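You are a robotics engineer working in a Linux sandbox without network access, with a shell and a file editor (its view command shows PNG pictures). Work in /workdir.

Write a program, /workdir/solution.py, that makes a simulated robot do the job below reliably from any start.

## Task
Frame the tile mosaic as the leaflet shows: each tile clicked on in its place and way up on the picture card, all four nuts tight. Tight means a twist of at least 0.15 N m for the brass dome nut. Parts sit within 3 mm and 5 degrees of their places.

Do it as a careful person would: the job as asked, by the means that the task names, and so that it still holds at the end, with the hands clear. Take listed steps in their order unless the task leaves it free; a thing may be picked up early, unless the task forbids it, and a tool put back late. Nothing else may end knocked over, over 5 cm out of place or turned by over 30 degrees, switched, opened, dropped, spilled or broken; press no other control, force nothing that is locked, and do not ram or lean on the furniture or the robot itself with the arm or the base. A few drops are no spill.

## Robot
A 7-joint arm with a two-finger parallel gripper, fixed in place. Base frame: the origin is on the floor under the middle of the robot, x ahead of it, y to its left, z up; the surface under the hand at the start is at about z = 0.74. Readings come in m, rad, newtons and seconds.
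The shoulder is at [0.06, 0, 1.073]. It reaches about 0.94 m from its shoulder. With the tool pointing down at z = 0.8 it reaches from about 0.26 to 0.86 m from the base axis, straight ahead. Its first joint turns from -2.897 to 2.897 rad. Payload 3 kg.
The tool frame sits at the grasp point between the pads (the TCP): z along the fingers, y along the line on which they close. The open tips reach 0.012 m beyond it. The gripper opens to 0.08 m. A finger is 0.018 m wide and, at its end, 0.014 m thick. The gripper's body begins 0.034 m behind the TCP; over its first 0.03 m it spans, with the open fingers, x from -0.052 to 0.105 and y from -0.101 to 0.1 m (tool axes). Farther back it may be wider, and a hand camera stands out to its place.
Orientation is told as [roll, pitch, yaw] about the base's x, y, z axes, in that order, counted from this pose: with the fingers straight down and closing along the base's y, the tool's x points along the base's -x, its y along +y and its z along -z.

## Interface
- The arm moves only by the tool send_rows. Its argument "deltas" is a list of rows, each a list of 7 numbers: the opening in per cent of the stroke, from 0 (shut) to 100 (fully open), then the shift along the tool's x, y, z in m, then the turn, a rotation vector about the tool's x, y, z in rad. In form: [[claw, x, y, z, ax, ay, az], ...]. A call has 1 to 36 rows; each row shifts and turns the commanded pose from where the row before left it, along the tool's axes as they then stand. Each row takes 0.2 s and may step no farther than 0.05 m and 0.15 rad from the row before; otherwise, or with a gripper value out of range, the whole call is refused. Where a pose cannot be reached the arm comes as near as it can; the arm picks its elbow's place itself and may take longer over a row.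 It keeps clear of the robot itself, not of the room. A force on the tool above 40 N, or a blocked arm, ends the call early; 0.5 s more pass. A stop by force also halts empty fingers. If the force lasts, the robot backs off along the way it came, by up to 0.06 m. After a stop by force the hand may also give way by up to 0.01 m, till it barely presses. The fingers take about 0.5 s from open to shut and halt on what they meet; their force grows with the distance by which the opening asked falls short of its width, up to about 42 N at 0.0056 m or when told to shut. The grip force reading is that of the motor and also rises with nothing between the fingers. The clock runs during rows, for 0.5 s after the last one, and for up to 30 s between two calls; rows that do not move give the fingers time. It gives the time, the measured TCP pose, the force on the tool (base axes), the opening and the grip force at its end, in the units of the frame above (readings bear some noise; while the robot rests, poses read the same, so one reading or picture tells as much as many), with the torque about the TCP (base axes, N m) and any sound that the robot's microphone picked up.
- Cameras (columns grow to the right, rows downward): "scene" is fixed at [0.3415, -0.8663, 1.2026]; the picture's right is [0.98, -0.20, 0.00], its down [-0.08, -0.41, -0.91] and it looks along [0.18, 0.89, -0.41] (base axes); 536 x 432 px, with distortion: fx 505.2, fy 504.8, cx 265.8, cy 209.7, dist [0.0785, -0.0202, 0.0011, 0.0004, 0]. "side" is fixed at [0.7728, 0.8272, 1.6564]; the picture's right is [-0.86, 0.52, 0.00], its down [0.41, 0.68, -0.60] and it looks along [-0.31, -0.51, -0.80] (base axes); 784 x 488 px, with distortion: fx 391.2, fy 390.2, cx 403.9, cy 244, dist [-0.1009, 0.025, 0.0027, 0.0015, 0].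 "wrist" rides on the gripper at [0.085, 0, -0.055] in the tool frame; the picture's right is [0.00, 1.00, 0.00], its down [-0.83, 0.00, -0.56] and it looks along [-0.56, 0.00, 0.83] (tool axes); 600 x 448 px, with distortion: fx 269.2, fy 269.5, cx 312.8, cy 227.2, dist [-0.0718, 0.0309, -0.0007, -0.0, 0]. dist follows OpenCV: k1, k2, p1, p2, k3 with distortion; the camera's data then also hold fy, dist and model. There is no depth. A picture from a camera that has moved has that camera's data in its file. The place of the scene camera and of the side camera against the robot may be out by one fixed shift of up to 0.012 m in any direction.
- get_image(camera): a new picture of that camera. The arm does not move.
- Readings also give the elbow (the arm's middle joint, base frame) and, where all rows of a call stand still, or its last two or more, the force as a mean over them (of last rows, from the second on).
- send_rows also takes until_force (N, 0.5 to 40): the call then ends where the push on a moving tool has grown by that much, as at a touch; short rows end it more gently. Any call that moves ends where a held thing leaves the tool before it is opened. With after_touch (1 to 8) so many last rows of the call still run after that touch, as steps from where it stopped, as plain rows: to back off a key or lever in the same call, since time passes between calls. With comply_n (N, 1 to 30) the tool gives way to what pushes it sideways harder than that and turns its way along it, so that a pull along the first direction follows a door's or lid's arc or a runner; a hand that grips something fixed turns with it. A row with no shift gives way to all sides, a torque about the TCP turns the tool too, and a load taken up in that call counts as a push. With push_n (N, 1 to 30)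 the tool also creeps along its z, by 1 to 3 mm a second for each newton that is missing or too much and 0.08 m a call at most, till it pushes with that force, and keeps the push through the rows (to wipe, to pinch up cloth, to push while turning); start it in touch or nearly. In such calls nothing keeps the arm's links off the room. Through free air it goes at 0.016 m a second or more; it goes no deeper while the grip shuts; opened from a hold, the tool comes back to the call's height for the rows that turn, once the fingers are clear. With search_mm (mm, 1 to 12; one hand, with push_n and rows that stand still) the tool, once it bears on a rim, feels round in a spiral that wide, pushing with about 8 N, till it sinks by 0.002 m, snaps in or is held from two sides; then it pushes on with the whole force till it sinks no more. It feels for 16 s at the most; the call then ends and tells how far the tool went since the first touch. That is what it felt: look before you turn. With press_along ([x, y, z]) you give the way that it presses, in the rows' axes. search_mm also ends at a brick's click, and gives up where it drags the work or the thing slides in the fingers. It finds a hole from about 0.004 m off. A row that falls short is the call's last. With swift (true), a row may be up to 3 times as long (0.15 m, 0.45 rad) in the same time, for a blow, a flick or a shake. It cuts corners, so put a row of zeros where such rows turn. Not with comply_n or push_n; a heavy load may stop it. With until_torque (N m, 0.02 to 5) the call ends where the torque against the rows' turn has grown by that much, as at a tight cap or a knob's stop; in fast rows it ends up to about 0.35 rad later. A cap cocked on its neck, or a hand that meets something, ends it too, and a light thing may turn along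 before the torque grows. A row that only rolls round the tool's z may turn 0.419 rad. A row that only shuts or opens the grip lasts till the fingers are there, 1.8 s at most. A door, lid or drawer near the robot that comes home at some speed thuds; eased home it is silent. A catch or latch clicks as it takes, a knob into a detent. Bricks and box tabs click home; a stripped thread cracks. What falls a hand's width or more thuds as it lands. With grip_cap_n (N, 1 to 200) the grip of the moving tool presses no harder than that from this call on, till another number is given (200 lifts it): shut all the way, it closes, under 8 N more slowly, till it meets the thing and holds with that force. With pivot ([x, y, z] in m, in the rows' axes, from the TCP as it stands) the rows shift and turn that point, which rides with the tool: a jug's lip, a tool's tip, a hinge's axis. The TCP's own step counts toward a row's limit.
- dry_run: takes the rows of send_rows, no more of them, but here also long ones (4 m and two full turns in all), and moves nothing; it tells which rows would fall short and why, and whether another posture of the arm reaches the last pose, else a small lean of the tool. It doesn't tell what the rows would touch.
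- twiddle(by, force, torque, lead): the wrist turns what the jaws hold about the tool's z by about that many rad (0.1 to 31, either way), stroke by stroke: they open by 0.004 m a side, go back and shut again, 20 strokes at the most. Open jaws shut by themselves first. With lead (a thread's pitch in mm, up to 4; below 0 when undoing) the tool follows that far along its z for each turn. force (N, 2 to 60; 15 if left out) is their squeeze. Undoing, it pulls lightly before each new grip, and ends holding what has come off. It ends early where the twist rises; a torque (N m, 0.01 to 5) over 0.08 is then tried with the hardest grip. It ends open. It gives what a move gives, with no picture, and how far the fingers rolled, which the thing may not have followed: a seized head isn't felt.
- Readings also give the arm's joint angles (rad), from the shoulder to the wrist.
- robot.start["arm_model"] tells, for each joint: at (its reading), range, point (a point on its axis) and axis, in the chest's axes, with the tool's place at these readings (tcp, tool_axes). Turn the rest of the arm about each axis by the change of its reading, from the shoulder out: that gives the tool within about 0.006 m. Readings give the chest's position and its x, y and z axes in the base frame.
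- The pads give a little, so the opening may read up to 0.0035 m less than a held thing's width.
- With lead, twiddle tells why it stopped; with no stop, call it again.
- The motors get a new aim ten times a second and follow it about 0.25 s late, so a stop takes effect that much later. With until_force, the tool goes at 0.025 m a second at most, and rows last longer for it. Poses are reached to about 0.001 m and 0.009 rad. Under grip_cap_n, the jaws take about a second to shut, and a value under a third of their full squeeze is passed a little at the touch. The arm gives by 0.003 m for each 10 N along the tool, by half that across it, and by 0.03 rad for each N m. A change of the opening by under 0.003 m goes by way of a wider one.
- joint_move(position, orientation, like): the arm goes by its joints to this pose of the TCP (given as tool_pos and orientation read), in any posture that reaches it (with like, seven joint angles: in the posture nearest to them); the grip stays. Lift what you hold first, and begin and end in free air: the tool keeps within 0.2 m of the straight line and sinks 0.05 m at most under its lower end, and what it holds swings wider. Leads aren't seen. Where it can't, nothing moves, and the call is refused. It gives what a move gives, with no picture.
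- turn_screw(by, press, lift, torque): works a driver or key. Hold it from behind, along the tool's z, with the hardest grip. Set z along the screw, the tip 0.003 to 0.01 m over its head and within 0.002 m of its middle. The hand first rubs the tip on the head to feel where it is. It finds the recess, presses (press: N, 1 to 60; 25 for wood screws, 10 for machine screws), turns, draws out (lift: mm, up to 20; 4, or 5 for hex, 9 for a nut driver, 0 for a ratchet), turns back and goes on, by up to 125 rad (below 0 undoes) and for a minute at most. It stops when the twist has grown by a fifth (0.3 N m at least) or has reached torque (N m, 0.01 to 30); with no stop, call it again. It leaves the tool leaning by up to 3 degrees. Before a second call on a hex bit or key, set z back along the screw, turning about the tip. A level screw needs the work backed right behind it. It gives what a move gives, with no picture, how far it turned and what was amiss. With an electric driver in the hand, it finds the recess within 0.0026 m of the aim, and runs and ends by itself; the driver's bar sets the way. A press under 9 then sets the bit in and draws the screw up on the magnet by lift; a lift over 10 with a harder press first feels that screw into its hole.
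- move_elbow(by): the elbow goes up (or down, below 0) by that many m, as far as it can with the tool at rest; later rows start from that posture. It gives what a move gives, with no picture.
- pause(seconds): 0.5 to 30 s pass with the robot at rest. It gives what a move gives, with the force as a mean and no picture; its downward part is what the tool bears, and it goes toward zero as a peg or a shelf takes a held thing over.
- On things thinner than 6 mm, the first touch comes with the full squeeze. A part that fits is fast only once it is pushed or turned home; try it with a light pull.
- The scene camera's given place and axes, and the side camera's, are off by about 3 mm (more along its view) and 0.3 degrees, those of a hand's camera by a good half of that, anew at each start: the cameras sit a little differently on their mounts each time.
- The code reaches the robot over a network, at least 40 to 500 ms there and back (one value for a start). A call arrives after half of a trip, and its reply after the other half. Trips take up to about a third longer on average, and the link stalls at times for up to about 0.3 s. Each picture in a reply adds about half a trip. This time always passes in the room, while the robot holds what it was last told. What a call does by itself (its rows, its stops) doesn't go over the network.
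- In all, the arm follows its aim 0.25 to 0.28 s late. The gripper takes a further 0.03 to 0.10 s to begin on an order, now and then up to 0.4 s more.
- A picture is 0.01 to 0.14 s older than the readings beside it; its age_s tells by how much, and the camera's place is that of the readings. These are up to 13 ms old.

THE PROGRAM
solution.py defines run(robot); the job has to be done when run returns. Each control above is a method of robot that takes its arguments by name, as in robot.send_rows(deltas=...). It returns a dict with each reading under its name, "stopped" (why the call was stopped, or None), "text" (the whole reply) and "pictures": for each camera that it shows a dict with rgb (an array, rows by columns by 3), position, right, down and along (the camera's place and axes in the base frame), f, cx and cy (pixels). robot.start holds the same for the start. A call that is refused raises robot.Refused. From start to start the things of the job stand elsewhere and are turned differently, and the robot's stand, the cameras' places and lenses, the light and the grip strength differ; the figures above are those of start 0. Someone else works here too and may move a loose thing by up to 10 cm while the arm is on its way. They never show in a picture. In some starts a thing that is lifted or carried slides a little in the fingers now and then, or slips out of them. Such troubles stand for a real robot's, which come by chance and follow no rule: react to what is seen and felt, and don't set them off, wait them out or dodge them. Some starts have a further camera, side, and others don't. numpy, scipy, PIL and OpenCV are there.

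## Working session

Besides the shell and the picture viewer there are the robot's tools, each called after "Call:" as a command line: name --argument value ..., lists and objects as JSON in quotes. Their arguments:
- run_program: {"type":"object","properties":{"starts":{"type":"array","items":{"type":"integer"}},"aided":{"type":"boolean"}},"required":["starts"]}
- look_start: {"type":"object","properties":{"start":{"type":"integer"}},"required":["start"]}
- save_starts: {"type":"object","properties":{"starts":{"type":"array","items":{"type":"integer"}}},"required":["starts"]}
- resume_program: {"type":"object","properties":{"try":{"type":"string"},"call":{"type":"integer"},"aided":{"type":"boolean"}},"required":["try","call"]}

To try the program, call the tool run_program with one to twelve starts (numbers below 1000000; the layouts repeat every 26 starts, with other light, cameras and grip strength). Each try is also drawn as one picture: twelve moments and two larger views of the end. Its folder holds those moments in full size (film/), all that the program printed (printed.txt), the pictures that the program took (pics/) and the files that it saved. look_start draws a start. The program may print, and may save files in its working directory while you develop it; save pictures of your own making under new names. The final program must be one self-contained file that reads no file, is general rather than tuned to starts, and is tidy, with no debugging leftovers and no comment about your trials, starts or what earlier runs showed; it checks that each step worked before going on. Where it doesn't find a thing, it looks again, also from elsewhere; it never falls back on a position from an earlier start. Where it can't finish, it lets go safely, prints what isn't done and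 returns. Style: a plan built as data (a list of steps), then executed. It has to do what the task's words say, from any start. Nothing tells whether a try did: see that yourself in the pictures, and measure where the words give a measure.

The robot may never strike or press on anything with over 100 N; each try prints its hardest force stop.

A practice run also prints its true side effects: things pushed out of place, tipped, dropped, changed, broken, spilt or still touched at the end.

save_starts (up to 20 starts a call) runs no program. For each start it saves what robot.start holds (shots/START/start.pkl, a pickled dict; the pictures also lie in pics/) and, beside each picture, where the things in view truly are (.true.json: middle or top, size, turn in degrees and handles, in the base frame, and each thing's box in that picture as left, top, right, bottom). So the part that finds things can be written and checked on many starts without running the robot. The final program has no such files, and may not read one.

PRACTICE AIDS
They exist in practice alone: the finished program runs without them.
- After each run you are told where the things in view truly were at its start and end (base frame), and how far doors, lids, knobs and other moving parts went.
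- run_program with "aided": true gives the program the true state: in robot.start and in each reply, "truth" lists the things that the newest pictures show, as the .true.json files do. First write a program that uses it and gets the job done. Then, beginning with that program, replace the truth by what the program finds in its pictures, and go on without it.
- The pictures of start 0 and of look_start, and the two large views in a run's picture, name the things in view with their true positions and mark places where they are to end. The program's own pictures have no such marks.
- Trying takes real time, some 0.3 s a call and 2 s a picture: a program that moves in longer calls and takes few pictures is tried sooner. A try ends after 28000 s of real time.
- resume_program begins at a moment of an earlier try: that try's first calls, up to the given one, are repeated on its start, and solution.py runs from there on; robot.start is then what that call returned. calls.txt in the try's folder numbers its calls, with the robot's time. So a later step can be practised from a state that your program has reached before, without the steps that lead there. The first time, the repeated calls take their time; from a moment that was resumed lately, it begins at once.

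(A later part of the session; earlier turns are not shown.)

Call:
run_program --starts '[256,257,258,259,260,261,262,263,264,265,266,267]'

```text
start 256: the program ran to its end; ended at 1819 s after 983 calls; force stops 0; side effects: none; picture: runs/050_start256/film.png
truly, at the start (base frame, m): long frame rail middle [0.361, -0.128, 0.75], turned -134.0 degrees; short frame rail middle [0.621, -0.143, 0.75], turned -43.0 degrees; long frame rail middle [0.361, -0.251, 0.75], turned -138.0 degrees; short frame rail middle [0.322, -0.518, 0.75], turned -39.0 degrees; brass dome nut middle [0.657, 0.037, 0.747], turned -133.0 degrees; brass dome nut middle [0.529, -0.048, 0.747], turned 164.0 degrees; brass dome nut middle [0.312, -0.644, 0.747], turned -153.0 degrees; brass dome nut middle [0.097, -0.387, 0.747], turned -11.0 degrees; red poured tile middle [0.122, -0.591, 0.746], turned -110.0 degrees; orange poured tile middle [0.715, -0.121, 0.746], turned 32.0 degrees; yellow poured tile middle [0.276, -0.576, 0.746], turned -53.0 degrees; green poured tile middle [0.629, -0.022, 0.746], turned 39.0 degrees; teal poured tile middle [0.809, -0.032, 0.746], turned -41.0 degrees; purple poured tile middle [0.223, -0.704, 0.746], turned 25.0 degrees; pink poured tile middle [0.802, 0.109, 0.746], turned -164.0 degrees; white poured tile middle [0.161, -0.43, 0.746], turned 136.0 degrees
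truly, at the end (base frame, m): long frame rail middle [0.416, -0.276, 0.762], turned -135.0 degrees; short frame rail middle [0.608, -0.207, 0.762], turned -45.0 degrees; long frame rail middle [0.536, -0.397, 0.762], turned -135.0 degrees; short frame rail middle [0.345, -0.465, 0.762], turned -45.0 degrees; brass dome nut middle [0.667, -0.267, 0.779], turned -167.0 degrees; brass dome nut middle [0.547, -0.146, 0.779], turned 106.0 degrees; brass dome nut middle [0.405, -0.526, 0.779], turned -170.0 degrees; brass dome nut middle [0.286, -0.405, 0.779], turned -7.0 degrees; red poured tile middle [0.593, -0.267, 0.764], turned -135.0 degrees; orange poured tile middle [0.547, -0.313, 0.764], turned -135.0 degrees; yellow poured tile middle [0.5, -0.36, 0.764], turned -135.0 degrees; green poured tile middle [0.453, -0.406, 0.764], turned -135.0 degrees; teal poured tile middle [0.406, -0.453, 0.764], turned -135.0 degrees; purple poured tile middle [0.547, -0.22, 0.764], turned -135.0 degrees; pink poured tile middle [0.5, -0.266, 0.764], turned -135.0 degrees; white poured tile middle [0.453, -0.313, 0.764], turned -135.0 degrees
Trouble with "click on tile 1 of the top row": the part has slipped from the jaws.
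Trouble with "click on tile 4 of the top row": the part has slipped from the jaws.
Trouble with "click on tile 1 of the bottom row": the part has slipped from the jaws.
Trouble with "click on tile 4 of the bottom row": the part has slipped from the jaws.
Trouble with "lay the left rail": the part has slipped from the jaws.
The mosaic is framed.

start 257: the program ran to its end; ended at 1762 s after 874 calls; force stops 0; side effects: none; picture: runs/050_start257/film.png
truly, at the start (base frame, m): long frame rail middle [0.396, 0.304, 0.75], turned -88.0 degrees; short frame rail middle [0.654, 0.561, 0.75], turned 161.0 degrees; long frame rail middle [0.494, 0.099, 0.75], turned -89.0 degrees; short frame rail middle [0.677, -0.063, 0.75], turned 24.0 degrees; brass dome nut middle [0.53, 0.489, 0.747], turned 63.0 degrees; brass dome nut middle [0.473, 0.525, 0.747], turned 153.0 degrees; brass dome nut middle [0.554, -0.314, 0.747], turned 112.0 degrees; brass dome nut middle [0.444, -0.135, 0.747], turned -47.0 degrees; red poured tile middle [0.641, -0.213, 0.746], turned -121.0 degrees; orange poured tile middle [0.409, 0.553, 0.746], turned -87.0 degrees; yellow poured tile middle [0.747, -0.202, 0.746], turned -65.0 degrees; green poured tile middle [0.424, 0.664, 0.746], turned 65.0 degrees; teal poured tile middle [0.703, 0.47, 0.746], turned 8.0 degrees; purple poured tile middle [0.519, -0.162, 0.746], turned 145.0 degrees; pink poured tile middle [0.512, 0.665, 0.746], turned -21.0 degrees; white poured tile middle [0.712, -0.319, 0.746], turned 37.0 degrees
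truly, at the end (base frame, m): long frame rail middle [0.711, 0.199, 0.762], turned -90.0 degrees; short frame rail middle [0.625, 0.015, 0.762], turned 180.0 degrees; long frame rail middle [0.54, 0.2, 0.762], turned -90.0 degrees; short frame rail middle [0.626, 0.384, 0.762], turned 0.0 degrees; brass dome nut middle [0.541, 0.383, 0.779], turned 50.0 degrees; brass dome nut middle [0.711, 0.383, 0.779], turned 115.0 degrees; brass dome nut middle [0.54, 0.015, 0.779], turned 129.0 degrees; brass dome nut middle [0.71, 0.015, 0.779], turned -66.0 degrees; red poured tile middle [0.659, 0.331, 0.764], turned -90.0 degrees; orange poured tile middle [0.659, 0.265, 0.764], turned -90.0 degrees; yellow poured tile middle [0.659, 0.199, 0.764], turned -91.0 degrees; green poured tile middle [0.658, 0.133, 0.764], turned -90.0 degrees; teal poured tile middle [0.658, 0.067, 0.764], turned -90.0 degrees; purple poured tile middle [0.593, 0.331, 0.764], turned -91.0 degrees; pink poured tile middle [0.593, 0.265, 0.764], turned -91.0 degrees; white poured tile middle [0.593, 0.199, 0.764], turned -90.0 degrees
The mosaic is framed.

start 258: the program ran to its end; ended at 1826 s after 926 calls; force stops 0; side effects: none; picture: runs/050_start258/film.png
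truly, at the start (base frame, m): long frame rail middle [0.309, 0.207, 0.75], turned -89.0 degrees; short frame rail middle [0.412, 0.472, 0.75], turned -172.0 degrees; long frame rail middle [0.382, 0.232, 0.75], turned -93.0 degrees; short frame rail middle [0.625, -0.088, 0.75], turned 168.0 degrees; brass dome nut middle [0.642, 0.535, 0.747], turned 115.0 degrees; brass dome nut middle [0.285, 0.544, 0.747], turned 108.0 degrees; brass dome nut middle [0.453, -0.084, 0.747], turned -150.0 degrees; brass dome nut middle [0.329, -0.068, 0.747], turned 161.0 degrees; red poured tile middle [0.532, -0.179, 0.746], turned 101.0 degrees; orange poured tile middle [0.303, 0.657, 0.746], turned -174.0 degrees; yellow poured tile middle [0.45, -0.213, 0.746], turned -24.0 degrees; green poured tile middle [0.433, 0.731, 0.746], turned 54.0 degrees; teal poured tile middle [0.632, 0.602, 0.746], turned -26.0 degrees; purple poured tile middle [0.328, -0.166, 0.746], turned -171.0 degrees; pink poured tile middle [0.378, 0.571, 0.746], turned -3.0 degrees; white poured tile middle [0.681, -0.178, 0.746], turned 23.0 degrees
truly, at the end (base frame, m): long frame rail middle [0.61, 0.199, 0.762], turned -90.0 degrees; short frame rail middle [0.527, 0.384, 0.762], turned 179.0 degrees; long frame rail middle [0.44, 0.201, 0.762], turned -91.0 degrees; short frame rail middle [0.523, 0.016, 0.762], turned 179.0 degrees; brass dome nut middle [0.438, 0.017, 0.779], turned 57.0 degrees; brass dome nut middle [0.441, 0.385, 0.779], turned 53.0 degrees; brass dome nut middle [0.608, 0.015, 0.779], turned -161.0 degrees; brass dome nut middle [0.611, 0.383, 0.779], turned -157.0 degrees; red poured tile middle [0.559, 0.332, 0.764], turned -90.0 degrees; orange poured tile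 middle [0.559, 0.266, 0.764], turned -91.0 degrees; yellow poured tile middle [0.558, 0.2, 0.764], turned -90.0 degrees; green poured tile middle [0.557, 0.134, 0.764], turned -90.0 degrees; teal poured tile middle [0.557, 0.068, 0.764], turned -91.0 degrees; purple poured tile middle [0.493, 0.332, 0.764], turned -90.0 degrees; pink poured tile middle [0.493, 0.266, 0.764], turned -91.0 degrees; white poured tile middle [0.492, 0.2, 0.764], turned -90.0 degrees
Trouble with "click on tile 4 of the top row": the part has slipped from the jaws.
The mosaic is framed.

start 259: the program ran to its end; ended at 2360 s after 1169 calls; force stops 0; side effects: none; picture: runs/050_start259/film.png
truly, at the start (base frame, m): long frame rail middle [0.342, 0.182, 0.75], turned 97.0 degrees; short frame rail middle [0.629, 0.43, 0.75], turned 141.0 degrees; long frame rail middle [0.442, 0.209, 0.75], turned -89.0 degrees; short frame rail middle [0.584, -0.147, 0.75], turned 0.0 degrees; brass dome nut middle [0.499, 0.386, 0.747], turned 145.0 degrees; brass dome nut middle [0.401, 0.681, 0.747], turned -137.0 degrees; brass dome nut middle [0.377, -0.074, 0.747], turned 57.0 degrees; brass dome nut middle [0.351, -0.222, 0.747], turned -141.0 degrees; red poured tile middle [0.447, -0.26, 0.746], turned 74.0 degrees; orange poured tile middle [0.616, 0.56, 0.746], turned -58.0 degrees; yellow poured tile middle [0.541, -0.261, 0.746], turned 74.0 degrees; green poured tile middle [0.488, 0.641, 0.746], turned 1.0 degrees; teal poured tile middle [0.59, 0.658, 0.746], turned 86.0 degrees; purple poured tile middle [0.485, -0.093, 0.746], turned -6.0 degrees; pink poured tile middle [0.418, 0.495, 0.746], turned -3.0 degrees; white poured tile middle [0.379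, -0.366, 0.746], turned 79.0 degrees
truly, at the end (base frame, m): long frame rail middle [0.661, 0.151, 0.762], turned 90.0 degrees; short frame rail middle [0.576, 0.335, 0.762], turned 180.0 degrees; long frame rail middle [0.491, 0.151, 0.762], turned -90.0 degrees; short frame rail middle [0.575, -0.033, 0.762], turned 0.0 degrees; brass dome nut middle [0.491, 0.335, 0.779], turned 108.0 degrees; brass dome nut middle [0.661, 0.335, 0.779], turned 174.0 degrees; brass dome nut middle [0.66, -0.033, 0.779], turned 33.0 degrees; brass dome nut middle [0.49, -0.033, 0.779], turned -118.0 degrees; red poured tile middle [0.609, 0.283, 0.764], turned -90.0 degrees; orange poured tile middle [0.609, 0.217, 0.764], turned -89.0 degrees; yellow poured tile middle [0.609, 0.151, 0.764], turned -90.0 degrees; green poured tile middle [0.609, 0.085, 0.764], turned -90.0 degrees; teal poured tile middle [0.608, 0.019, 0.764], turned -90.0 degrees; purple poured tile middle [0.543, 0.283, 0.764], turned -90.0 degrees; pink poured tile middle [0.543, 0.217, 0.764], turned -90.0 degrees; white poured tile middle [0.543, 0.151, 0.764], turned -90.0 degrees
Trouble with "click on tile 2 of the top row": the part has slipped from the jaws.
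Trouble with "click on tile 2 of the top row": a finger met something beside the tile.
Trouble with "click on tile 5 of the bottom row": the part has slipped from the jaws.
Trouble with "go over the top right nut again": the nut does not come tight.
The mosaic is framed.

start 260: the program ran to its end; ended at 1991 s after 977 calls; force stops 0; side effects: none; picture: runs/050_start260/film.png
truly, at the start (base frame, m): long frame rail middle [0.423, 0.177, 0.75], turned -90.0 degrees; short frame rail middle [0.634, 0.407, 0.75], turned -6.0 degrees; long frame rail middle [0.472, 0.103, 0.75], turned -88.0 degrees; short frame rail middle [0.676, -0.102, 0.75], turned -8.0 degrees; brass dome nut middle [0.394, 0.599, 0.747], turned -141.0 degrees; brass dome nut middle [0.412, 0.55, 0.747], turned 152.0 degrees; brass dome nut middle [0.424, -0.22, 0.747], turned 51.0 degrees; brass dome nut middle [0.522, -0.273, 0.747], turned -130.0 degrees; red poured tile middle [0.601, -0.4, 0.746], turned 86.0 degrees; orange poured tile middle [0.638, 0.499, 0.746], turned 60.0 degrees; yellow poured tile middle [0.629, -0.263, 0.746], turned -139.0 degrees; green poured tile middle [0.485, 0.423, 0.746], turned 4.0 degrees; teal poured tile middle [0.624, 0.662, 0.746], turned 58.0 degrees; purple poured tile middle [0.492, -0.154, 0.746], turned -62.0 degrees; pink poured tile middle [0.517, 0.626, 0.746], turned -124.0 degrees; white poured tile middle [0.432, -0.35, 0.746], turned -155.0 degrees
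truly, at the end (base frame, m): long frame rail middle [0.539, 0.15, 0.762], turned -90.0 degrees; short frame rail middle [0.624, 0.334, 0.762], turned 0.0 degrees; long frame rail middle [0.71, 0.151, 0.762], turned -90.0 degrees; short frame rail middle [0.625, -0.033, 0.762], turned 0.0 degrees; brass dome nut middle [0.709, 0.334, 0.779], turned 161.0 degrees; brass dome nut middle [0.539, 0.334, 0.779], turned 90.0 degrees; brass dome nut middle [0.54, -0.034, 0.779], turned 45.0 degrees; brass dome nut middle [0.71, -0.034, 0.779], turned -148.0 degrees; red poured tile middle [0.657, 0.282, 0.764], turned -90.0 degrees; orange poured tile middle [0.657, 0.216, 0.764], turned -90.0 degrees; yellow poured tile middle [0.657, 0.15, 0.764], turned -90.0 degrees; green poured tile middle [0.658, 0.084, 0.764], turned -90.0 degrees; teal poured tile middle [0.658, 0.018, 0.764], turned -90.0 degrees; purple poured tile middle [0.591, 0.282, 0.764], turned -90.0 degrees; pink poured tile middle [0.591, 0.216, 0.764], turned -92.0 degrees; white poured tile middle [0.591, 0.15, 0.764], turned -90.0 degrees
Trouble with "click on tile 1 of the top row": the part has slipped from the jaws.
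Trouble with "click on tile 2 of the top row": the jaws shut to 0.000 m, not on the tile.
Trouble with "click on tile 1 of the bottom row": the part has slipped from the jaws.
Trouble with "click on tile 3 of the bottom row": the part has slipped from the jaws.
The mosaic is framed.

start 261: the program ran to its end; ended at 1793 s after 889 calls; force stops 1, the hardest at 40 N; side effects: none; picture: runs/050_start261/film.png
truly, at the start (base frame, m): long frame rail middle [0.307, 0.218, 0.75], turned -89.0 degrees; short frame rail middle [0.558, 0.339, 0.75], turned 4.0 degrees; long frame rail middle [0.372, 0.016, 0.75], turned -94.0 degrees; short frame rail middle [0.522, -0.148, 0.75], turned -1.0 degrees; brass dome nut middle [0.291, 0.452, 0.747], turned -59.0 degrees; brass dome nut middle [0.443, 0.5, 0.747], turned -47.0 degrees; brass dome nut middle [0.297, -0.092, 0.747], turned 177.0 degrees; brass dome nut middle [0.367, -0.419, 0.747], turned 121.0 degrees; red poured tile middle [0.66, -0.277, 0.746], turned -136.0 degrees; orange poured tile middle [0.595, 0.512, 0.746], turned 8.0 degrees; yellow poured tile middle [0.514, -0.414, 0.746], turned -167.0 degrees; green poured tile middle [0.402, 0.361, 0.746], turned -65.0 degrees; teal poured tile middle [0.532, 0.413, 0.746], turned -49.0 degrees; purple poured tile middle [0.325, -0.24, 0.746], turned -106.0 degrees; pink poured tile middle [0.364, 0.51, 0.746], turned -37.0 degrees; white poured tile middle [0.529, -0.318, 0.746], turned 106.0 degrees
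truly, at the end (base frame, m): long frame rail middle [0.44, 0.1, 0.762], turned -90.0 degrees; short frame rail middle [0.526, 0.283, 0.762], turned 0.0 degrees; long frame rail middle [0.61, 0.098, 0.762], turned -90.0 degrees; short frame rail middle [0.524, -0.085, 0.762], turned 0.0 degrees; brass dome nut middle [0.439, -0.084, 0.779], turned -161.0 degrees; brass dome nut middle [0.441, 0.284, 0.779], turned -106.0 degrees; brass dome nut middle [0.611, 0.282, 0.779], turned 125.0 degrees; brass dome nut middle [0.609, -0.086, 0.779], turned 133.0 degrees; red poured tile middle [0.559, 0.231, 0.764], turned -91.0 degrees; orange poured tile middle [0.558, 0.165, 0.764], turned -90.0 degrees; yellow poured tile middle [0.558, 0.099, 0.764], turned -90.0 degrees; green poured tile middle [0.557, 0.033, 0.764], turned -90.0 degrees; teal poured tile middle [0.557, -0.033, 0.764], turned -90.0 degrees; purple poured tile middle [0.493, 0.231, 0.764], turned -90.0 degrees; pink poured tile middle [0.492, 0.165, 0.764], turned -90.0 degrees; white poured tile middle [0.492, 0.099, 0.764], turned -90.0 degrees
Trouble with "lay the bottom rail": the part has slipped from the jaws.
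The mosaic is framed.

start 262: the program ran to its end; ended at 1605 s after 831 calls; force stops 0; side effects: none; picture: runs/050_start262/film.png
truly, at the start (base frame, m): long frame rail middle [0.348, -0.236, 0.75], turned -136.0 degrees; short frame rail middle [0.721, -0.231, 0.75], turned -42.0 degrees; long frame rail middle [0.413, -0.24, 0.75], turned -134.0 degrees; short frame rail middle [0.249, -0.549, 0.75], turned -144.0 degrees; brass dome nut middle [0.606, -0.032, 0.747], turned 180.0 degrees; brass dome nut middle [0.765, 0.037, 0.747], turned 51.0 degrees; brass dome nut middle [0.213, -0.467, 0.747], turned 67.0 degrees; brass dome nut middle [0.271, -0.43, 0.747], turned 120.0 degrees; red poured tile middle [0.343, -0.731, 0.746], turned -67.0 degrees; orange poured tile middle [0.735, -0.125, 0.746], turned 27.0 degrees; yellow poured tile middle [0.117, -0.464, 0.746], turned -64.0 degrees; green poured tile middle [0.785, -0.039, 0.746], turned 169.0 degrees; teal poured tile middle [0.793, -0.198, 0.746], turned -73.0 degrees; purple poured tile middle [0.056, -0.618, 0.746], turned 85.0 degrees; pink poured tile middle [0.844, -0.099, 0.746], turned -110.0 degrees; white poured tile middle [0.128, -0.676, 0.746], turned 26.0 degrees
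truly, at the end (base frame, m): long frame rail middle [0.453, -0.312, 0.762], turned -135.0 degrees; short frame rail middle [0.644, -0.243, 0.762], turned -45.0 degrees; long frame rail middle [0.573, -0.433, 0.762], turned -135.0 degrees; short frame rail middle [0.382, -0.502, 0.762], turned -46.0 degrees; brass dome nut middle [0.583, -0.182, 0.779], turned 123.0 degrees; brass dome nut middle [0.703, -0.303, 0.779], turned 16.0 degrees; brass dome nut middle [0.322, -0.442, 0.779], turned 67.0 degrees; brass dome nut middle [0.442, -0.562, 0.779], turned 85.0 degrees; red poured tile middle [0.629, -0.303, 0.764], turned -136.0 degrees; orange poured tile middle [0.583, -0.349, 0.764], turned -136.0 degrees; yellow poured tile middle [0.536, -0.396, 0.764], turned -135.0 degrees; green poured tile middle [0.489, -0.442, 0.764], turned -136.0 degrees; teal poured tile middle [0.442, -0.489, 0.764], turned -135.0 degrees; purple poured tile middle [0.583, -0.256, 0.764], turned -135.0 degrees; pink poured tile middle [0.536, -0.302, 0.764], turned -135.0 degrees; white poured tile middle [0.489, -0.349, 0.764], turned -135.0 degrees
The mosaic is framed.

start 263: the program ran to its end; ended at 1791 s after 949 calls; force stops 0; side effects: none; picture: runs/050_start263/film.png
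truly, at the start (base frame, m): long frame rail middle [0.338, -0.303, 0.75], turned -135.0 degrees; short frame rail middle [0.73, -0.262, 0.75], turned -61.0 degrees; long frame rail middle [0.394, -0.336, 0.75], turned -133.0 degrees; short frame rail middle [0.357, -0.622, 0.75], turned -45.0 degrees; brass dome nut middle [0.702, 0.045, 0.747], turned -18.0 degrees; brass dome nut middle [0.595, -0.172, 0.747], turned 139.0 degrees; brass dome nut middle [0.138, -0.801, 0.747], turned 88.0 degrees; brass dome nut middle [0.349, -0.722, 0.747], turned -162.0 degrees; red poured tile middle [0.153, -0.535, 0.746], turned -163.0 degrees; orange poured tile middle [0.791, -0.192, 0.746], turned -60.0 degrees; yellow poured tile middle [0.232, -0.698, 0.746], turned 38.0 degrees; green poured tile middle [0.619, -0.045, 0.746], turned 73.0 degrees; teal poured tile middle [0.774, -0.051, 0.746], turned -48.0 degrees; purple poured tile middle [0.108, -0.684, 0.746], turned 116.0 degrees; pink poured tile middle [0.538, -0.108, 0.746], turned -145.0 degrees; white poured tile middle [0.207, -0.596, 0.746], turned -139.0 degrees
truly, at the end (base frame, m): long frame rail middle [0.453, -0.381, 0.762], turned -135.0 degrees; short frame rail middle [0.644, -0.313, 0.762], turned -45.0 degrees; long frame rail middle [0.573, -0.503, 0.762], turned -135.0 degrees; short frame rail middle [0.382, -0.571, 0.762], turned -45.0 degrees; brass dome nut middle [0.321, -0.511, 0.779], turned -97.0 degrees; brass dome nut middle [0.584, -0.253, 0.779], turned 103.0 degrees; brass dome nut middle [0.703, -0.374, 0.779], turned 122.0 degrees; brass dome nut middle [0.441, -0.632, 0.779], turned 170.0 degrees; red poured tile middle [0.629, -0.373, 0.764], turned -136.0 degrees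; orange poured tile middle [0.582, -0.419, 0.764], turned -136.0 degrees; yellow poured tile middle [0.535, -0.466, 0.764], turned -136.0 degrees; green poured tile middle [0.488, -0.512, 0.764], turned -135.0 degrees; teal poured tile middle [0.441, -0.558, 0.764], turned -135.0 degrees; purple poured tile middle [0.583, -0.326, 0.764], turned -136.0 degrees; pink poured tile middle [0.536, -0.372, 0.764], turned -135.0 degrees; white poured tile middle [0.489, -0.419, 0.764], turned -136.0 degrees
The mosaic is framed.

start 264: the program ran to its end; ended at 1463 s after 873 calls; force stops 0; side effects: none; picture: runs/050_start264/film.png
truly, at the start (base frame, m): long frame rail middle [0.369, 0.109, 0.75], turned -89.0 degrees; short frame rail middle [0.541, 0.349, 0.75], turned -171.0 degrees; long frame rail middle [0.429, 0.038, 0.75], turned -88.0 degrees; short frame rail middle [0.687, -0.268, 0.75], turned -88.0 degrees; brass dome nut middle [0.333, 0.376, 0.747], turned -21.0 degrees; brass dome nut middle [0.422, 0.269, 0.747], turned 153.0 degrees; brass dome nut middle [0.344, -0.414, 0.747], turned 120.0 degrees; brass dome nut middle [0.349, -0.212, 0.747], turned 60.0 degrees; red poured tile middle [0.404, -0.314, 0.746], turned -11.0 degrees; orange poured tile middle [0.365, 0.497, 0.746], turned -34.0 degrees; yellow poured tile middle [0.586, -0.294, 0.746], turned -27.0 degrees; green poured tile middle [0.393, 0.402, 0.746], turned -81.0 degrees; teal poured tile middle [0.647, 0.423, 0.746], turned -103.0 degrees; purple poured tile middle [0.624, -0.193, 0.746], turned -112.0 degrees; pink poured tile middle [0.53, 0.606, 0.746], turned 83.0 degrees; white poured tile middle [0.488, -0.29, 0.746], turned 23.0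 degrees
truly, at the end (base frame, m): long frame rail middle [0.66, 0.05, 0.762], turned -90.0 degrees; short frame rail middle [0.575, 0.234, 0.762], turned 180.0 degrees; long frame rail middle [0.49, 0.051, 0.762], turned -90.0 degrees; short frame rail middle [0.574, -0.134, 0.762], turned 0.0 degrees; brass dome nut middle [0.66, 0.234, 0.779], turned -79.0 degrees; brass dome nut middle [0.49, 0.234, 0.779], turned 105.0 degrees; brass dome nut middle [0.489, -0.134, 0.779], turned 127.0 degrees; brass dome nut middle [0.659, -0.134, 0.779], turned -96.0 degrees; red poured tile middle [0.608, 0.182, 0.764], turned -90.0 degrees; orange poured tile middle [0.608, 0.116, 0.764], turned -90.0 degrees; yellow poured tile middle [0.608, 0.05, 0.764], turned -90.0 degrees; green poured tile middle [0.608, -0.016, 0.764], turned -90.0 degrees; teal poured tile middle [0.608, -0.082, 0.764], turned -90.0 degrees; purple poured tile middle [0.542, 0.182, 0.764], turned -90.0 degrees; pink poured tile middle [0.542, 0.116, 0.764], turned -90.0 degrees; white poured tile middle [0.542, 0.05, 0.764], turned -90.0 degrees
The mosaic is framed.

start 265: the program ran to its end; ended at 1570 s after 879 calls; force stops 0; side effects: none; picture: runs/050_start265/film.png
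truly, at the start (base frame, m): long frame rail middle [0.402, 0.162, 0.75], turned -48.0 degrees; short frame rail middle [0.437, 0.496, 0.75], turned 54.0 degrees; long frame rail middle [0.497, 0.162, 0.75], turned -40.0 degrees; short frame rail middle [0.775, 0.144, 0.75], turned 41.0 degrees; brass dome nut middle [0.161, 0.538, 0.747], turned -161.0 degrees; brass dome nut middle [0.331, 0.38, 0.747], turned 39.0 degrees; brass dome nut middle [0.655, -0.012, 0.747], turned 56.0 degrees; brass dome nut middle [0.778, -0.063, 0.747], turned 155.0 degrees; red poured tile middle [0.873, 0.111, 0.746], turned -43.0 degrees; orange poured tile middle [0.246, 0.473, 0.746], turned 114.0 degrees; yellow poured tile middle [0.935, 0.002, 0.746], turned 57.0 degrees; green poured tile middle [0.216, 0.371, 0.746], turned 33.0 degrees; teal poured tile middle [0.263, 0.743, 0.746], turned 20.0 degrees; purple poured tile middle [0.671, -0.09, 0.746], turned -114.0 degrees; pink poured tile middle [0.336, 0.659, 0.746], turned 82.0 degrees; white poured tile middle [0.836, 0.032, 0.746], turned 172.0 degrees
truly, at the end (base frame, m): long frame rail middle [0.643, 0.361, 0.762], turned -45.0 degrees; short frame rail middle [0.452, 0.43, 0.762], turned 45.0 degrees; long frame rail middle [0.523, 0.24, 0.762], turned -45.0 degrees; short frame rail middle [0.715, 0.171, 0.762], turned 45.0 degrees; brass dome nut middle [0.512, 0.49, 0.779], turned 148.0 degrees; brass dome nut middle [0.393, 0.369, 0.779], turned 6.0 degrees; brass dome nut middle [0.774, 0.232, 0.779], turned 40.0 degrees; brass dome nut middle [0.655, 0.111, 0.779], turned 149.0 degrees; red poured tile middle [0.513, 0.417, 0.764], turned -44.0 degrees; orange poured tile middle [0.56, 0.37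, 0.764], turned -44.0 degrees; yellow poured tile middle [0.607, 0.324, 0.764], turned -45.0 degrees; green poured tile middle [0.654, 0.278, 0.764], turned -45.0 degrees; teal poured tile middle [0.701, 0.232, 0.764], turned -45.0 degrees; purple poured tile middle [0.466, 0.37, 0.764], turned -44.0 degrees; pink poured tile middle [0.513, 0.323, 0.764], turned -45.0 degrees; white poured tile middle [0.56, 0.277, 0.764], turned -44.0 degrees
Trouble with "click on tile 3 of the top row": a finger met something beside the tile.
Trouble with "click on tile 4 of the top row": the part has slipped from the jaws.
Trouble with "lay the top rail": the long rail does not lie as it did.
The mosaic is framed.

start 266: the program ran to its end; ended at 1724 s after 919 calls; force stops 0; side effects: none; picture: runs/050_start266/film.png
truly, at the start (base frame, m): long frame rail middle [0.421, 0.173, 0.75], turned -91.0 degrees; short frame rail middle [0.645, 0.372, 0.75], turned -180.0 degrees; long frame rail middle [0.484, 0.172, 0.75], turned 93.0 degrees; short frame rail middle [0.521, -0.404, 0.75], turned 15.0 degrees; brass dome nut middle [0.568, 0.433, 0.747], turned 94.0 degrees; brass dome nut middle [0.663, 0.523, 0.747], turned -14.0 degrees; brass dome nut middle [0.403, -0.174, 0.747], turned 119.0 degrees; brass dome nut middle [0.751, -0.184, 0.747], turned -131.0 degrees; red poured tile middle [0.767, -0.102, 0.746], turned -139.0 degrees; orange poured tile middle [0.73, 0.444, 0.746], turned -30.0 degrees; yellow poured tile middle [0.634, -0.126, 0.746], turned -167.0 degrees; green poured tile middle [0.437, 0.599, 0.746], turned -113.0 degrees; teal poured tile middle [0.55, 0.61, 0.746], turned 134.0 degrees; purple poured tile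 middle [0.714, -0.29, 0.746], turned -71.0 degrees; pink poured tile middle [0.501, 0.502, 0.746], turned -19.0 degrees; white poured tile middle [0.544, -0.28, 0.746], turned 137.0 degrees
truly, at the end (base frame, m): long frame rail middle [0.71, 0.15, 0.762], turned -90.0 degrees; short frame rail middle [0.624, -0.034, 0.762], turned 180.0 degrees; long frame rail middle [0.539, 0.15, 0.762], turned 90.0 degrees; short frame rail middle [0.624, 0.334, 0.762], turned 0.0 degrees; brass dome nut middle [0.54, 0.334, 0.779], turned 58.0 degrees; brass dome nut middle [0.71, 0.334, 0.779], turned -51.0 degrees; brass dome nut middle [0.539, -0.034, 0.779], turned 132.0 degrees; brass dome nut middle [0.709, -0.034, 0.779], turned -148.0 degrees; red poured tile middle [0.657, 0.282, 0.764], turned -91.0 degrees; orange poured tile middle [0.657, 0.216, 0.764], turned -90.0 degrees; yellow poured tile middle [0.657, 0.15, 0.764], turned -90.0 degrees; green poured tile middle [0.657, 0.084, 0.764], turned -90.0 degrees; teal poured tile middle [0.657, 0.018, 0.764], turned -90.0 degrees; purple poured tile middle [0.591, 0.282, 0.764], turned -90.0 degrees; pink poured tile middle [0.591, 0.216, 0.764], turned -90.0 degrees; white poured tile middle [0.591, 0.15, 0.764], turned -91.0 degrees
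Trouble with "click on tile 1 of the bottom row": the jaws shut to 0.000 m, not on the tile.
The mosaic is framed.

start 267: the program ran to its end; ended at 1758 s after 958 calls; force stops 0; side effects: none; picture: runs/050_start267/film.png
truly, at the start (base frame, m): long frame rail middle [0.311, -0.205, 0.75], turned -134.0 degrees; short frame rail middle [0.827, -0.193, 0.75], turned 37.0 degrees; long frame rail middle [0.352, -0.244, 0.75], turned -134.0 degrees; short frame rail middle [0.296, -0.571, 0.75], turned -41.0 degrees; brass dome nut middle [0.562, -0.118, 0.747], turned 98.0 degrees; brass dome nut middle [0.687, -0.104, 0.747], turned -162.0 degrees; brass dome nut middle [0.185, -0.263, 0.747], turned 5.0 degrees; brass dome nut middle [0.141, -0.458, 0.747], turned 141.0 degrees; red poured tile middle [0.13, -0.383, 0.746], turned 145.0 degrees; orange poured tile middle [0.819, -0.072, 0.746], turned 135.0 degrees; yellow poured tile middle [0.201, -0.764, 0.746], turned -15.0 degrees; green poured tile middle [0.647, -0.214, 0.746], turned -39.0 degrees; teal poured tile middle [0.69, -0.012, 0.746], turned -28.0 degrees; purple poured tile middle [0.068, -0.755, 0.746], turned -6.0 degrees; pink poured tile middle [0.535, -0.044, 0.746], turned 131.0 degrees; white poured tile middle [0.202, -0.62, 0.746], turned -50.0 degrees
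truly, at the end (base frame, m): long frame rail middle [0.381, -0.312, 0.762], turned -135.0 degrees; short frame rail middle [0.311, -0.502, 0.762], turned -45.0 degrees; long frame rail middle [0.501, -0.432, 0.762], turned -135.0 degrees; short frame rail middle [0.572, -0.242, 0.762], turned -45.0 degrees; brass dome nut middle [0.512, -0.182, 0.779], turned 75.0 degrees; brass dome nut middle [0.251, -0.441, 0.779], turned 123.0 degrees; brass dome nut middle [0.632, -0.302, 0.779], turned 19.0 degrees; brass dome nut middle [0.371, -0.562, 0.779], turned 130.0 degrees; red poured tile middle [0.558, -0.302, 0.764], turned -135.0 degrees; orange poured tile middle [0.512, -0.349, 0.764], turned -135.0 degrees; yellow poured tile middle [0.465, -0.395, 0.764], turned -136.0 degrees; green poured tile middle [0.418, -0.442, 0.764], turned -135.0 degrees; teal poured tile middle [0.371, -0.488, 0.764], turned -135.0 degrees; purple poured tile middle [0.512, -0.255, 0.764], turned -135.0 degrees; pink poured tile middle [0.465, -0.302, 0.764], turned -135.0 degrees; white poured tile middle [0.418, -0.348, 0.764], turned -135.0 degrees
Trouble with "click on tile 1 of the bottom row": the part has slipped from the jaws.
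Trouble with "click on tile 4 of the bottom row": the jaws shut to 0.000 m, not on the tile.
Trouble with "click on tile 4 of the bottom row": the part has slipped from the jaws.
The mosaic is framed.
```

```bash
cd /workdir && cp solution.py solution_050.py && cp -r src src_ctx11 && cat ends.py && ls runs/050_start259 runs/050_start259/film && ls runs/050_start259/pics | tail -8 && head -5 runs/050_start259/calls.txt
```

```text
# ends.py RUNPREFIX : montage of a top-down view of the finished board from each run's last pictures (no dev log needed)
import sys,glob,json,cv2,numpy as np
ims=[]
for d in sorted(glob.glob(f'runs/{sys.argv[1]}_start*')):
    fs=sorted(glob.glob(d+'/pics/*_wrist.png'),key=lambda f:int(f.split('/')[-1].split('_')[0]))
    im=cv2.imread(fs[-2])[60:330,40:560]; im=cv2.rotate(im,cv2.ROTATE_180); im=cv2.resize(im,(416,216),interpolation=cv2.INTER_AREA)
    cv2.putText(im,d.split('start')[1],(4,16),0,.6,(0,255,255),2); ims.append(im)
while len(ims)%3: ims.append(ims[0]*0)
cv2.imwrite('v/a.png',np.vstack([np.hstack(ims[i:i+3]) for i in range(0,len(ims),3)]))
runs/050_start259:
calls.txt
film
film.png
pics
printed.txt
solution.py

runs/050_start259/film:
00_0s.png
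01_74s.png
02_140s.png
03_239s.png
04_373s.png
05_579s.png
06_804s.png
07_1048s.png
08_1294s.png
09_1593s.png
10_1959s.png
11_2360s.png
797_wrist.json
797_wrist.png
799_wrist.json
799_wrist.png
920_wrist.json
920_wrist.png
927_wrist.json
927_wrist.png
1 2.5 s send_rows
2 2.8 s get_image
3 10.4 s send_rows
4 10.7 s get_image
5 15.0 s send_rows
```

```bash
cd /workdir && python3 ends.py 050 && sed -n 1,5p runs/050_start259/calls.txt && grep -v "send_rows$\|get_image$" runs/050_start261/calls.txt | head -40
```

```text
1 2.5 s send_rows
2 2.8 s get_image
3 10.4 s send_rows
4 10.7 s get_image
5 15.0 s send_rows
16 45.3 s joint_move
```

View /workdir/v/a.png

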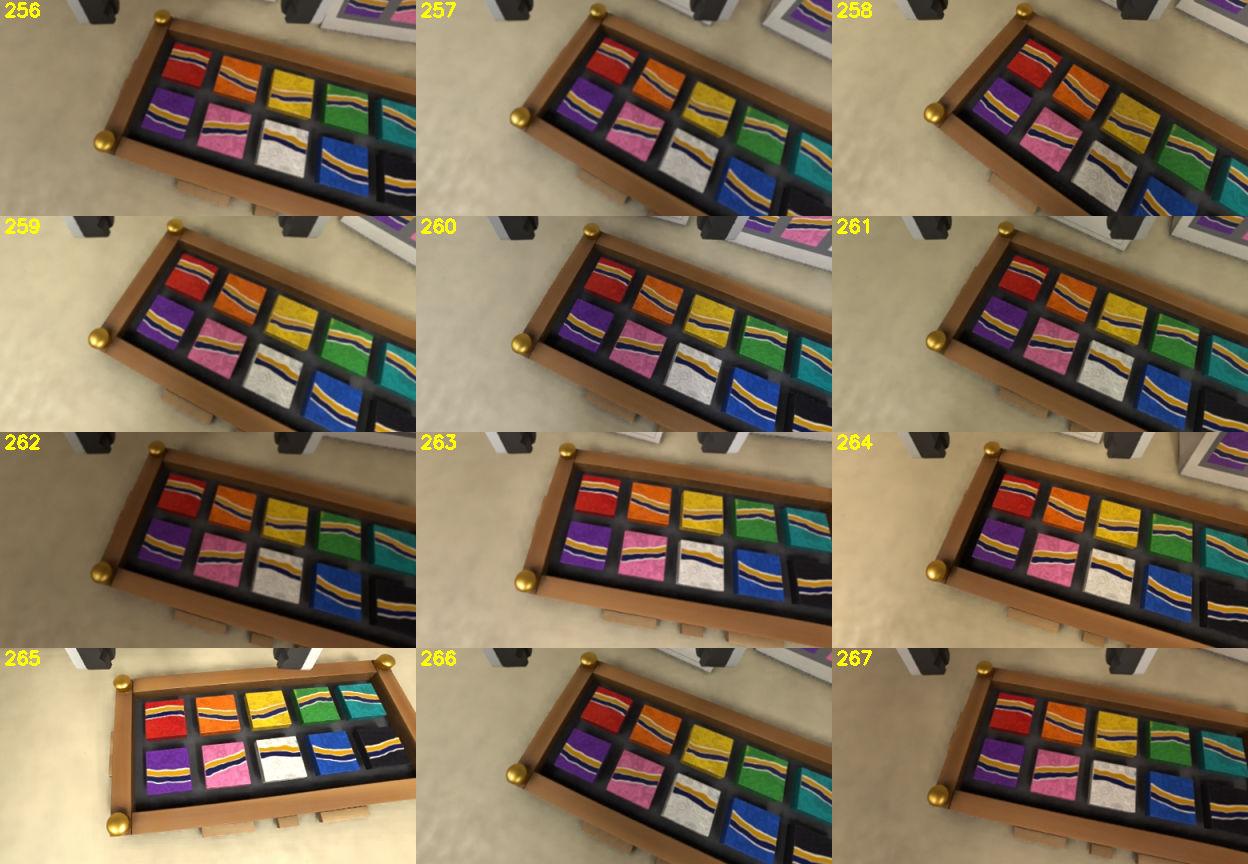

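```bash
cd /workdir && sed 's/fs\[-2\]/fs[-1]/' ends.py > ends2.py && python3 ends2.py 050
```

```text
(no output)
```

View /workdir/v/a.png

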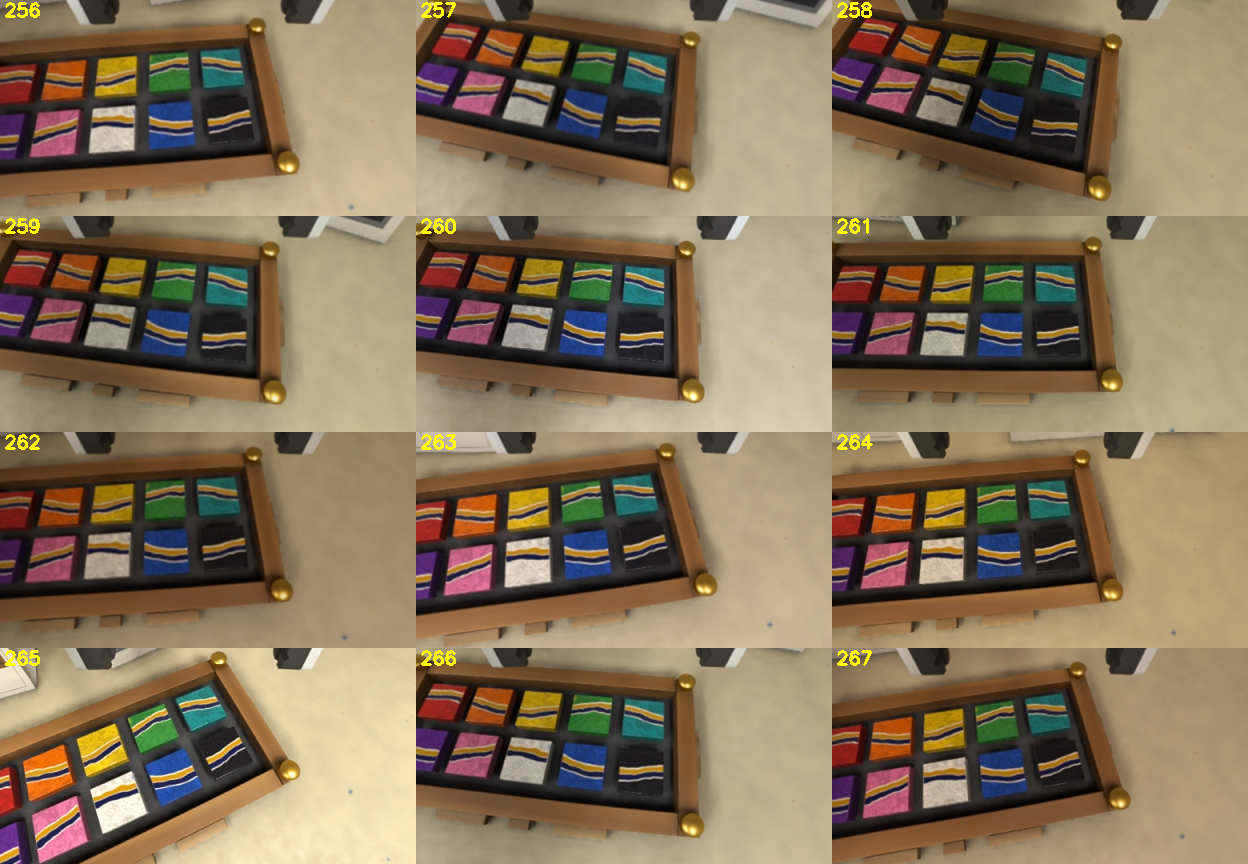

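```bash
cd /workdir && ls runs/050_start259/pics | grep png | sed 's/_wrist.png//' | sort -n | tail -42 | tr '\n' ' '; echo; cat ex26.py; echo ------; cat ex28.py; echo -----; cat rs.sh; cat src/z_dev.py
```

```text
408 415 422 424 431 443 451 454 462 473 480 487 493 495 572 580 587 595 597 676 683 691 697 699 777 784 791 797 799 920 927 1007 1014 1059 1061 1117 1125 1176 1183 1226 1233 1235 
def true_nut(job, axis):
    r=job.arm.robot.get_image(camera='wrist')
    c=[t for t in r.get('truth',[]) if 'nut' in t['name'] and np.hypot(t['centre'][0]-axis[0],t['centre'][1]-axis[1])<.02]
    return c[0]['yaw'] if c else np.nan
class Rig:
    def __init__(s, robot):
        s.job,plan=restore(robot,STATE); s.place=next(st.place for st in plan if st.what==STEP); s.arm=s.job.arm
        s.axis=apply(s.job.bench.board @ s.place.seat, (0, 0, TIP + 0.003)); s.low,s.high=widest_stroke(s.job.bench,s.axis)
        s.last=true_nut(s.job,s.axis); s.total=0; s.arm.claw=100*(NUT.size[1] + 0.008)/STROKE
    def yaw(s):
        y=true_nut(s.job,s.axis); s.total+=(s.last-y+120)%360-120; s.last=y; return s.total
    def regrip(s,dz=0,off=0):
        a=s.arm; a.set_jaws(NUT.size[1] + 0.008); a.roll(roll_of(a.tool)-s.high+off,.4); a.settle(raised(hand_pose(s.axis,bearing(s.axis)+s.high-off),dz),within=.001); a.grip(GENTLE_GRIP); a.grip(FULL_GRIP)
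------
def fn(robot):
    R=Rig(robot); arm=R.arm; out=[]
    R.regrip(); arm.roll(1.8,.15); out.append(f'{R.yaw():.0f}')
    for k in range(40):
        arm.call('send_rows', deltas=[[0,0,0,0,0,0,0.06]])
        m=arm.reading['moment'][2]; out.append(f"{R.yaw():.0f}:{m:.2f}")
    print('!', *out[:26]); print('!', *out[26:]); out=[]
    arm.set_jaws(NUT.size[1] + 0.008)
    for thr,most in ((.2,20),(.3,1.5),(.3,1.5)):
        s=R.job.turn_nut(R.place, R.axis, FULL_GRIP, thr, most); out.append(f'{thr} {s} {R.yaw():.0f}')
    print('! ladder', *out); out=[]
    for step in (.15,.3,.41,.41,.41,.41):
        R.regrip(); s=arm.roll(3,step); out.append(f'{step} {R.yaw():.0f} {s} {arm.reading.get("heard")}')
    print('! speeds', *out); out=[]
    R.regrip(); arm.set_jaws(NUT.size[1] + 0.008)
    for tq in (.3,.45,.6,1.0):
        r=robot.twiddle(by=3,force=60,torque=tq,lead=1); arm.reading=r
        print('! tw',tq,R.yaw(),r['stopped'],r.get('heard'))
    arm.move(raised(arm.tool, HOVER), rest=3, step=0.02)
def run(robot): devrun(robot,fn)
-----
#!/bin/bash
# rs.sh run call "stop step" : build a solution that resumes from a state
[ -f runs/$1/state_$2.pkz ] || { echo NO STATE; ls runs/$1/*.pkz; exit 1; }
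cat > ex25.py <<F
def fn(robot):
    job,plan=restore(robot,'/workdir/runs/$1/state_$2.pkz'); names=[s.what for s in plan]
    execute(job,plan[:names.index('$3') if '$3' in names else None])
def run(robot): devrun(robot,fn)
F
./mk.sh ex25.py


# ================= dev hooks
import gzip, sys, pickle, time, traceback
np.set_printoptions(precision=4, suppress=True, linewidth=220)
_LOG = []
def _short(k, a):
    d = dict(a)
    if 'deltas' in d:
        r = np.array(d.pop('deltas')); d['n'] = len(r); d['claw'] = round(r[-1, 0] * .8, 1); d['sum'] = np.round(r[:, 1:4].sum(0) * 1e3, 1)
    return k[:4] + ' ' + ' '.join(f'{x}={y}' for x, y in d.items())
class Rec:
    def __init__(s, robot):
        s.r = robot; s.start = robot.start; s.Refused = robot.Refused; s.n = 0
        _LOG.append(('start', {}, s.strip(robot.start)))
    def strip(s, r):
        r = dict(r); r['pictures'] = {k: {a: b for a, b in v.items() if a != 'rgb'} for k, v in r.get('pictures', {}).items()}; return r
    def __getattr__(s, k):
        def f(**a):
            l = getattr(s.r, k)(**a); s.n += 1
            _LOG.append((k, a, s.strip(l)))
            if 'tool_pos' in l:
                ex = {k: v for k, v in l.items() if k not in ['stopped', 'text', 't', 'tool_pos', 'orientation', 'force', 'moment', 'width', 'grip_force', 'joint angles', 'elbow', "joints allow a turn about the tool's z of", 'chest position', 'chest axes', 'pictures', 'truth', 'arm_model', 'stops so far', 'mean force'] and not k.startswith('stopped')}
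                print(f'  [{s.n}]', _short(k, a), '| t', l['t'], l['tool_pos'], l['orientation'], 'F', l.get('mean force', l['force']), 'M', l['moment'], 'w', l['width'], (l['stopped'] or '')[:90], ex or '')
            else:
                print(f'  [{s.n}]', k)
                for t in l.get('truth', []):
                    if t.get('tilt', 0) > 4: print('  TILT', t['name'], t['centre'], t['yaw'], t['tilt'])
            return l
        return f
def devrun(robot, fn):
    out = sys.stdout; sys.stdout = open('log.txt', 'w'); t = time.time()
    try: fn(Rec(robot))
    except Exception: traceback.print_exc(file=sys.stdout); out.write(traceback.format_exc()[-600:])
    finally:
        print('real', time.time() - t); sys.stdout.close(); sys.stdout = out; pickle.dump(_LOG, open('rec.pkl', 'wb'))
        for line in open('log.txt'):
            if line.startswith(('!','Trouble','Not done','The mosaic')): out.write(line.replace('Trouble with ','')[:260])
_attempt = attempt
def snapshot(job, what):
    b = job.bench; plain = lambda p: (p.kind.name, p.pose, p.cell)
    pickle.dump(dict(what=what, eye=vars(job.eye), clicks=job.arm.clicks, claw=job.arm.claw, done=[st.what for st in job.done], stray=plain(job.held.moved(job.arm.tool)) if job.held else job.stray and plain(job.stray), matcher=job.bench.matcher.cells,
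                     bench={k: v for k, v in vars(b).items() if isinstance(v, np.ndarray)}, loose=[plain(p) for p in b.loose],
                     fitted={k.name: plain(p) for k, p in b.fitted.items()}), gzip.open(f'state_{job.arm.robot.n}.pkz', 'wb'))
def attempt(job, step):
    print('STEP', step.what, job.arm.robot.n)
    if job.bench and job.bench.matcher and not job.arm.load: snapshot(job, step.what)
    return _attempt(job, step)
_init = TileMatcher.__init__
def _keep(s, cells): _init(s, cells); s.cells = cells
TileMatcher.__init__ = _keep
def restore(robot, path):
    s = pickle.load(gzip.open(path)); job = Job(robot); plan = build_plan(); vars(job.eye).update(s['eye'])
    kinds = {k.name: k for k in KINDS}; places = {st.place.name: st.place for st in plan if st.place}
    b = job.bench = Bench(s['bench']['frame']); vars(b).update(s['bench']); b.matcher = TileMatcher(s['matcher'])
    b.loose = [Part(kinds[k], p, 1, c) for k, p, c in s['loose']]
    b.fitted = {places[n]: Part(kinds[k], p, 1, c) for n, (k, p, c) in s['fitted'].items()}
    job.done = set(plan[:[st.what for st in plan].index(s['what'])]); job.arm.clicks = s['clicks']; job.arm.claw = s['claw']
    if s.get('stray'): k, p, c = s['stray']; job.stray = Part(kinds[k], p, 1, c); b.loose = [q for q in b.loose if np.abs(q.pose - p).max() > 1e-9]
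    return job, plan
_run = run
def run(robot): devrun(robot, _run)
```

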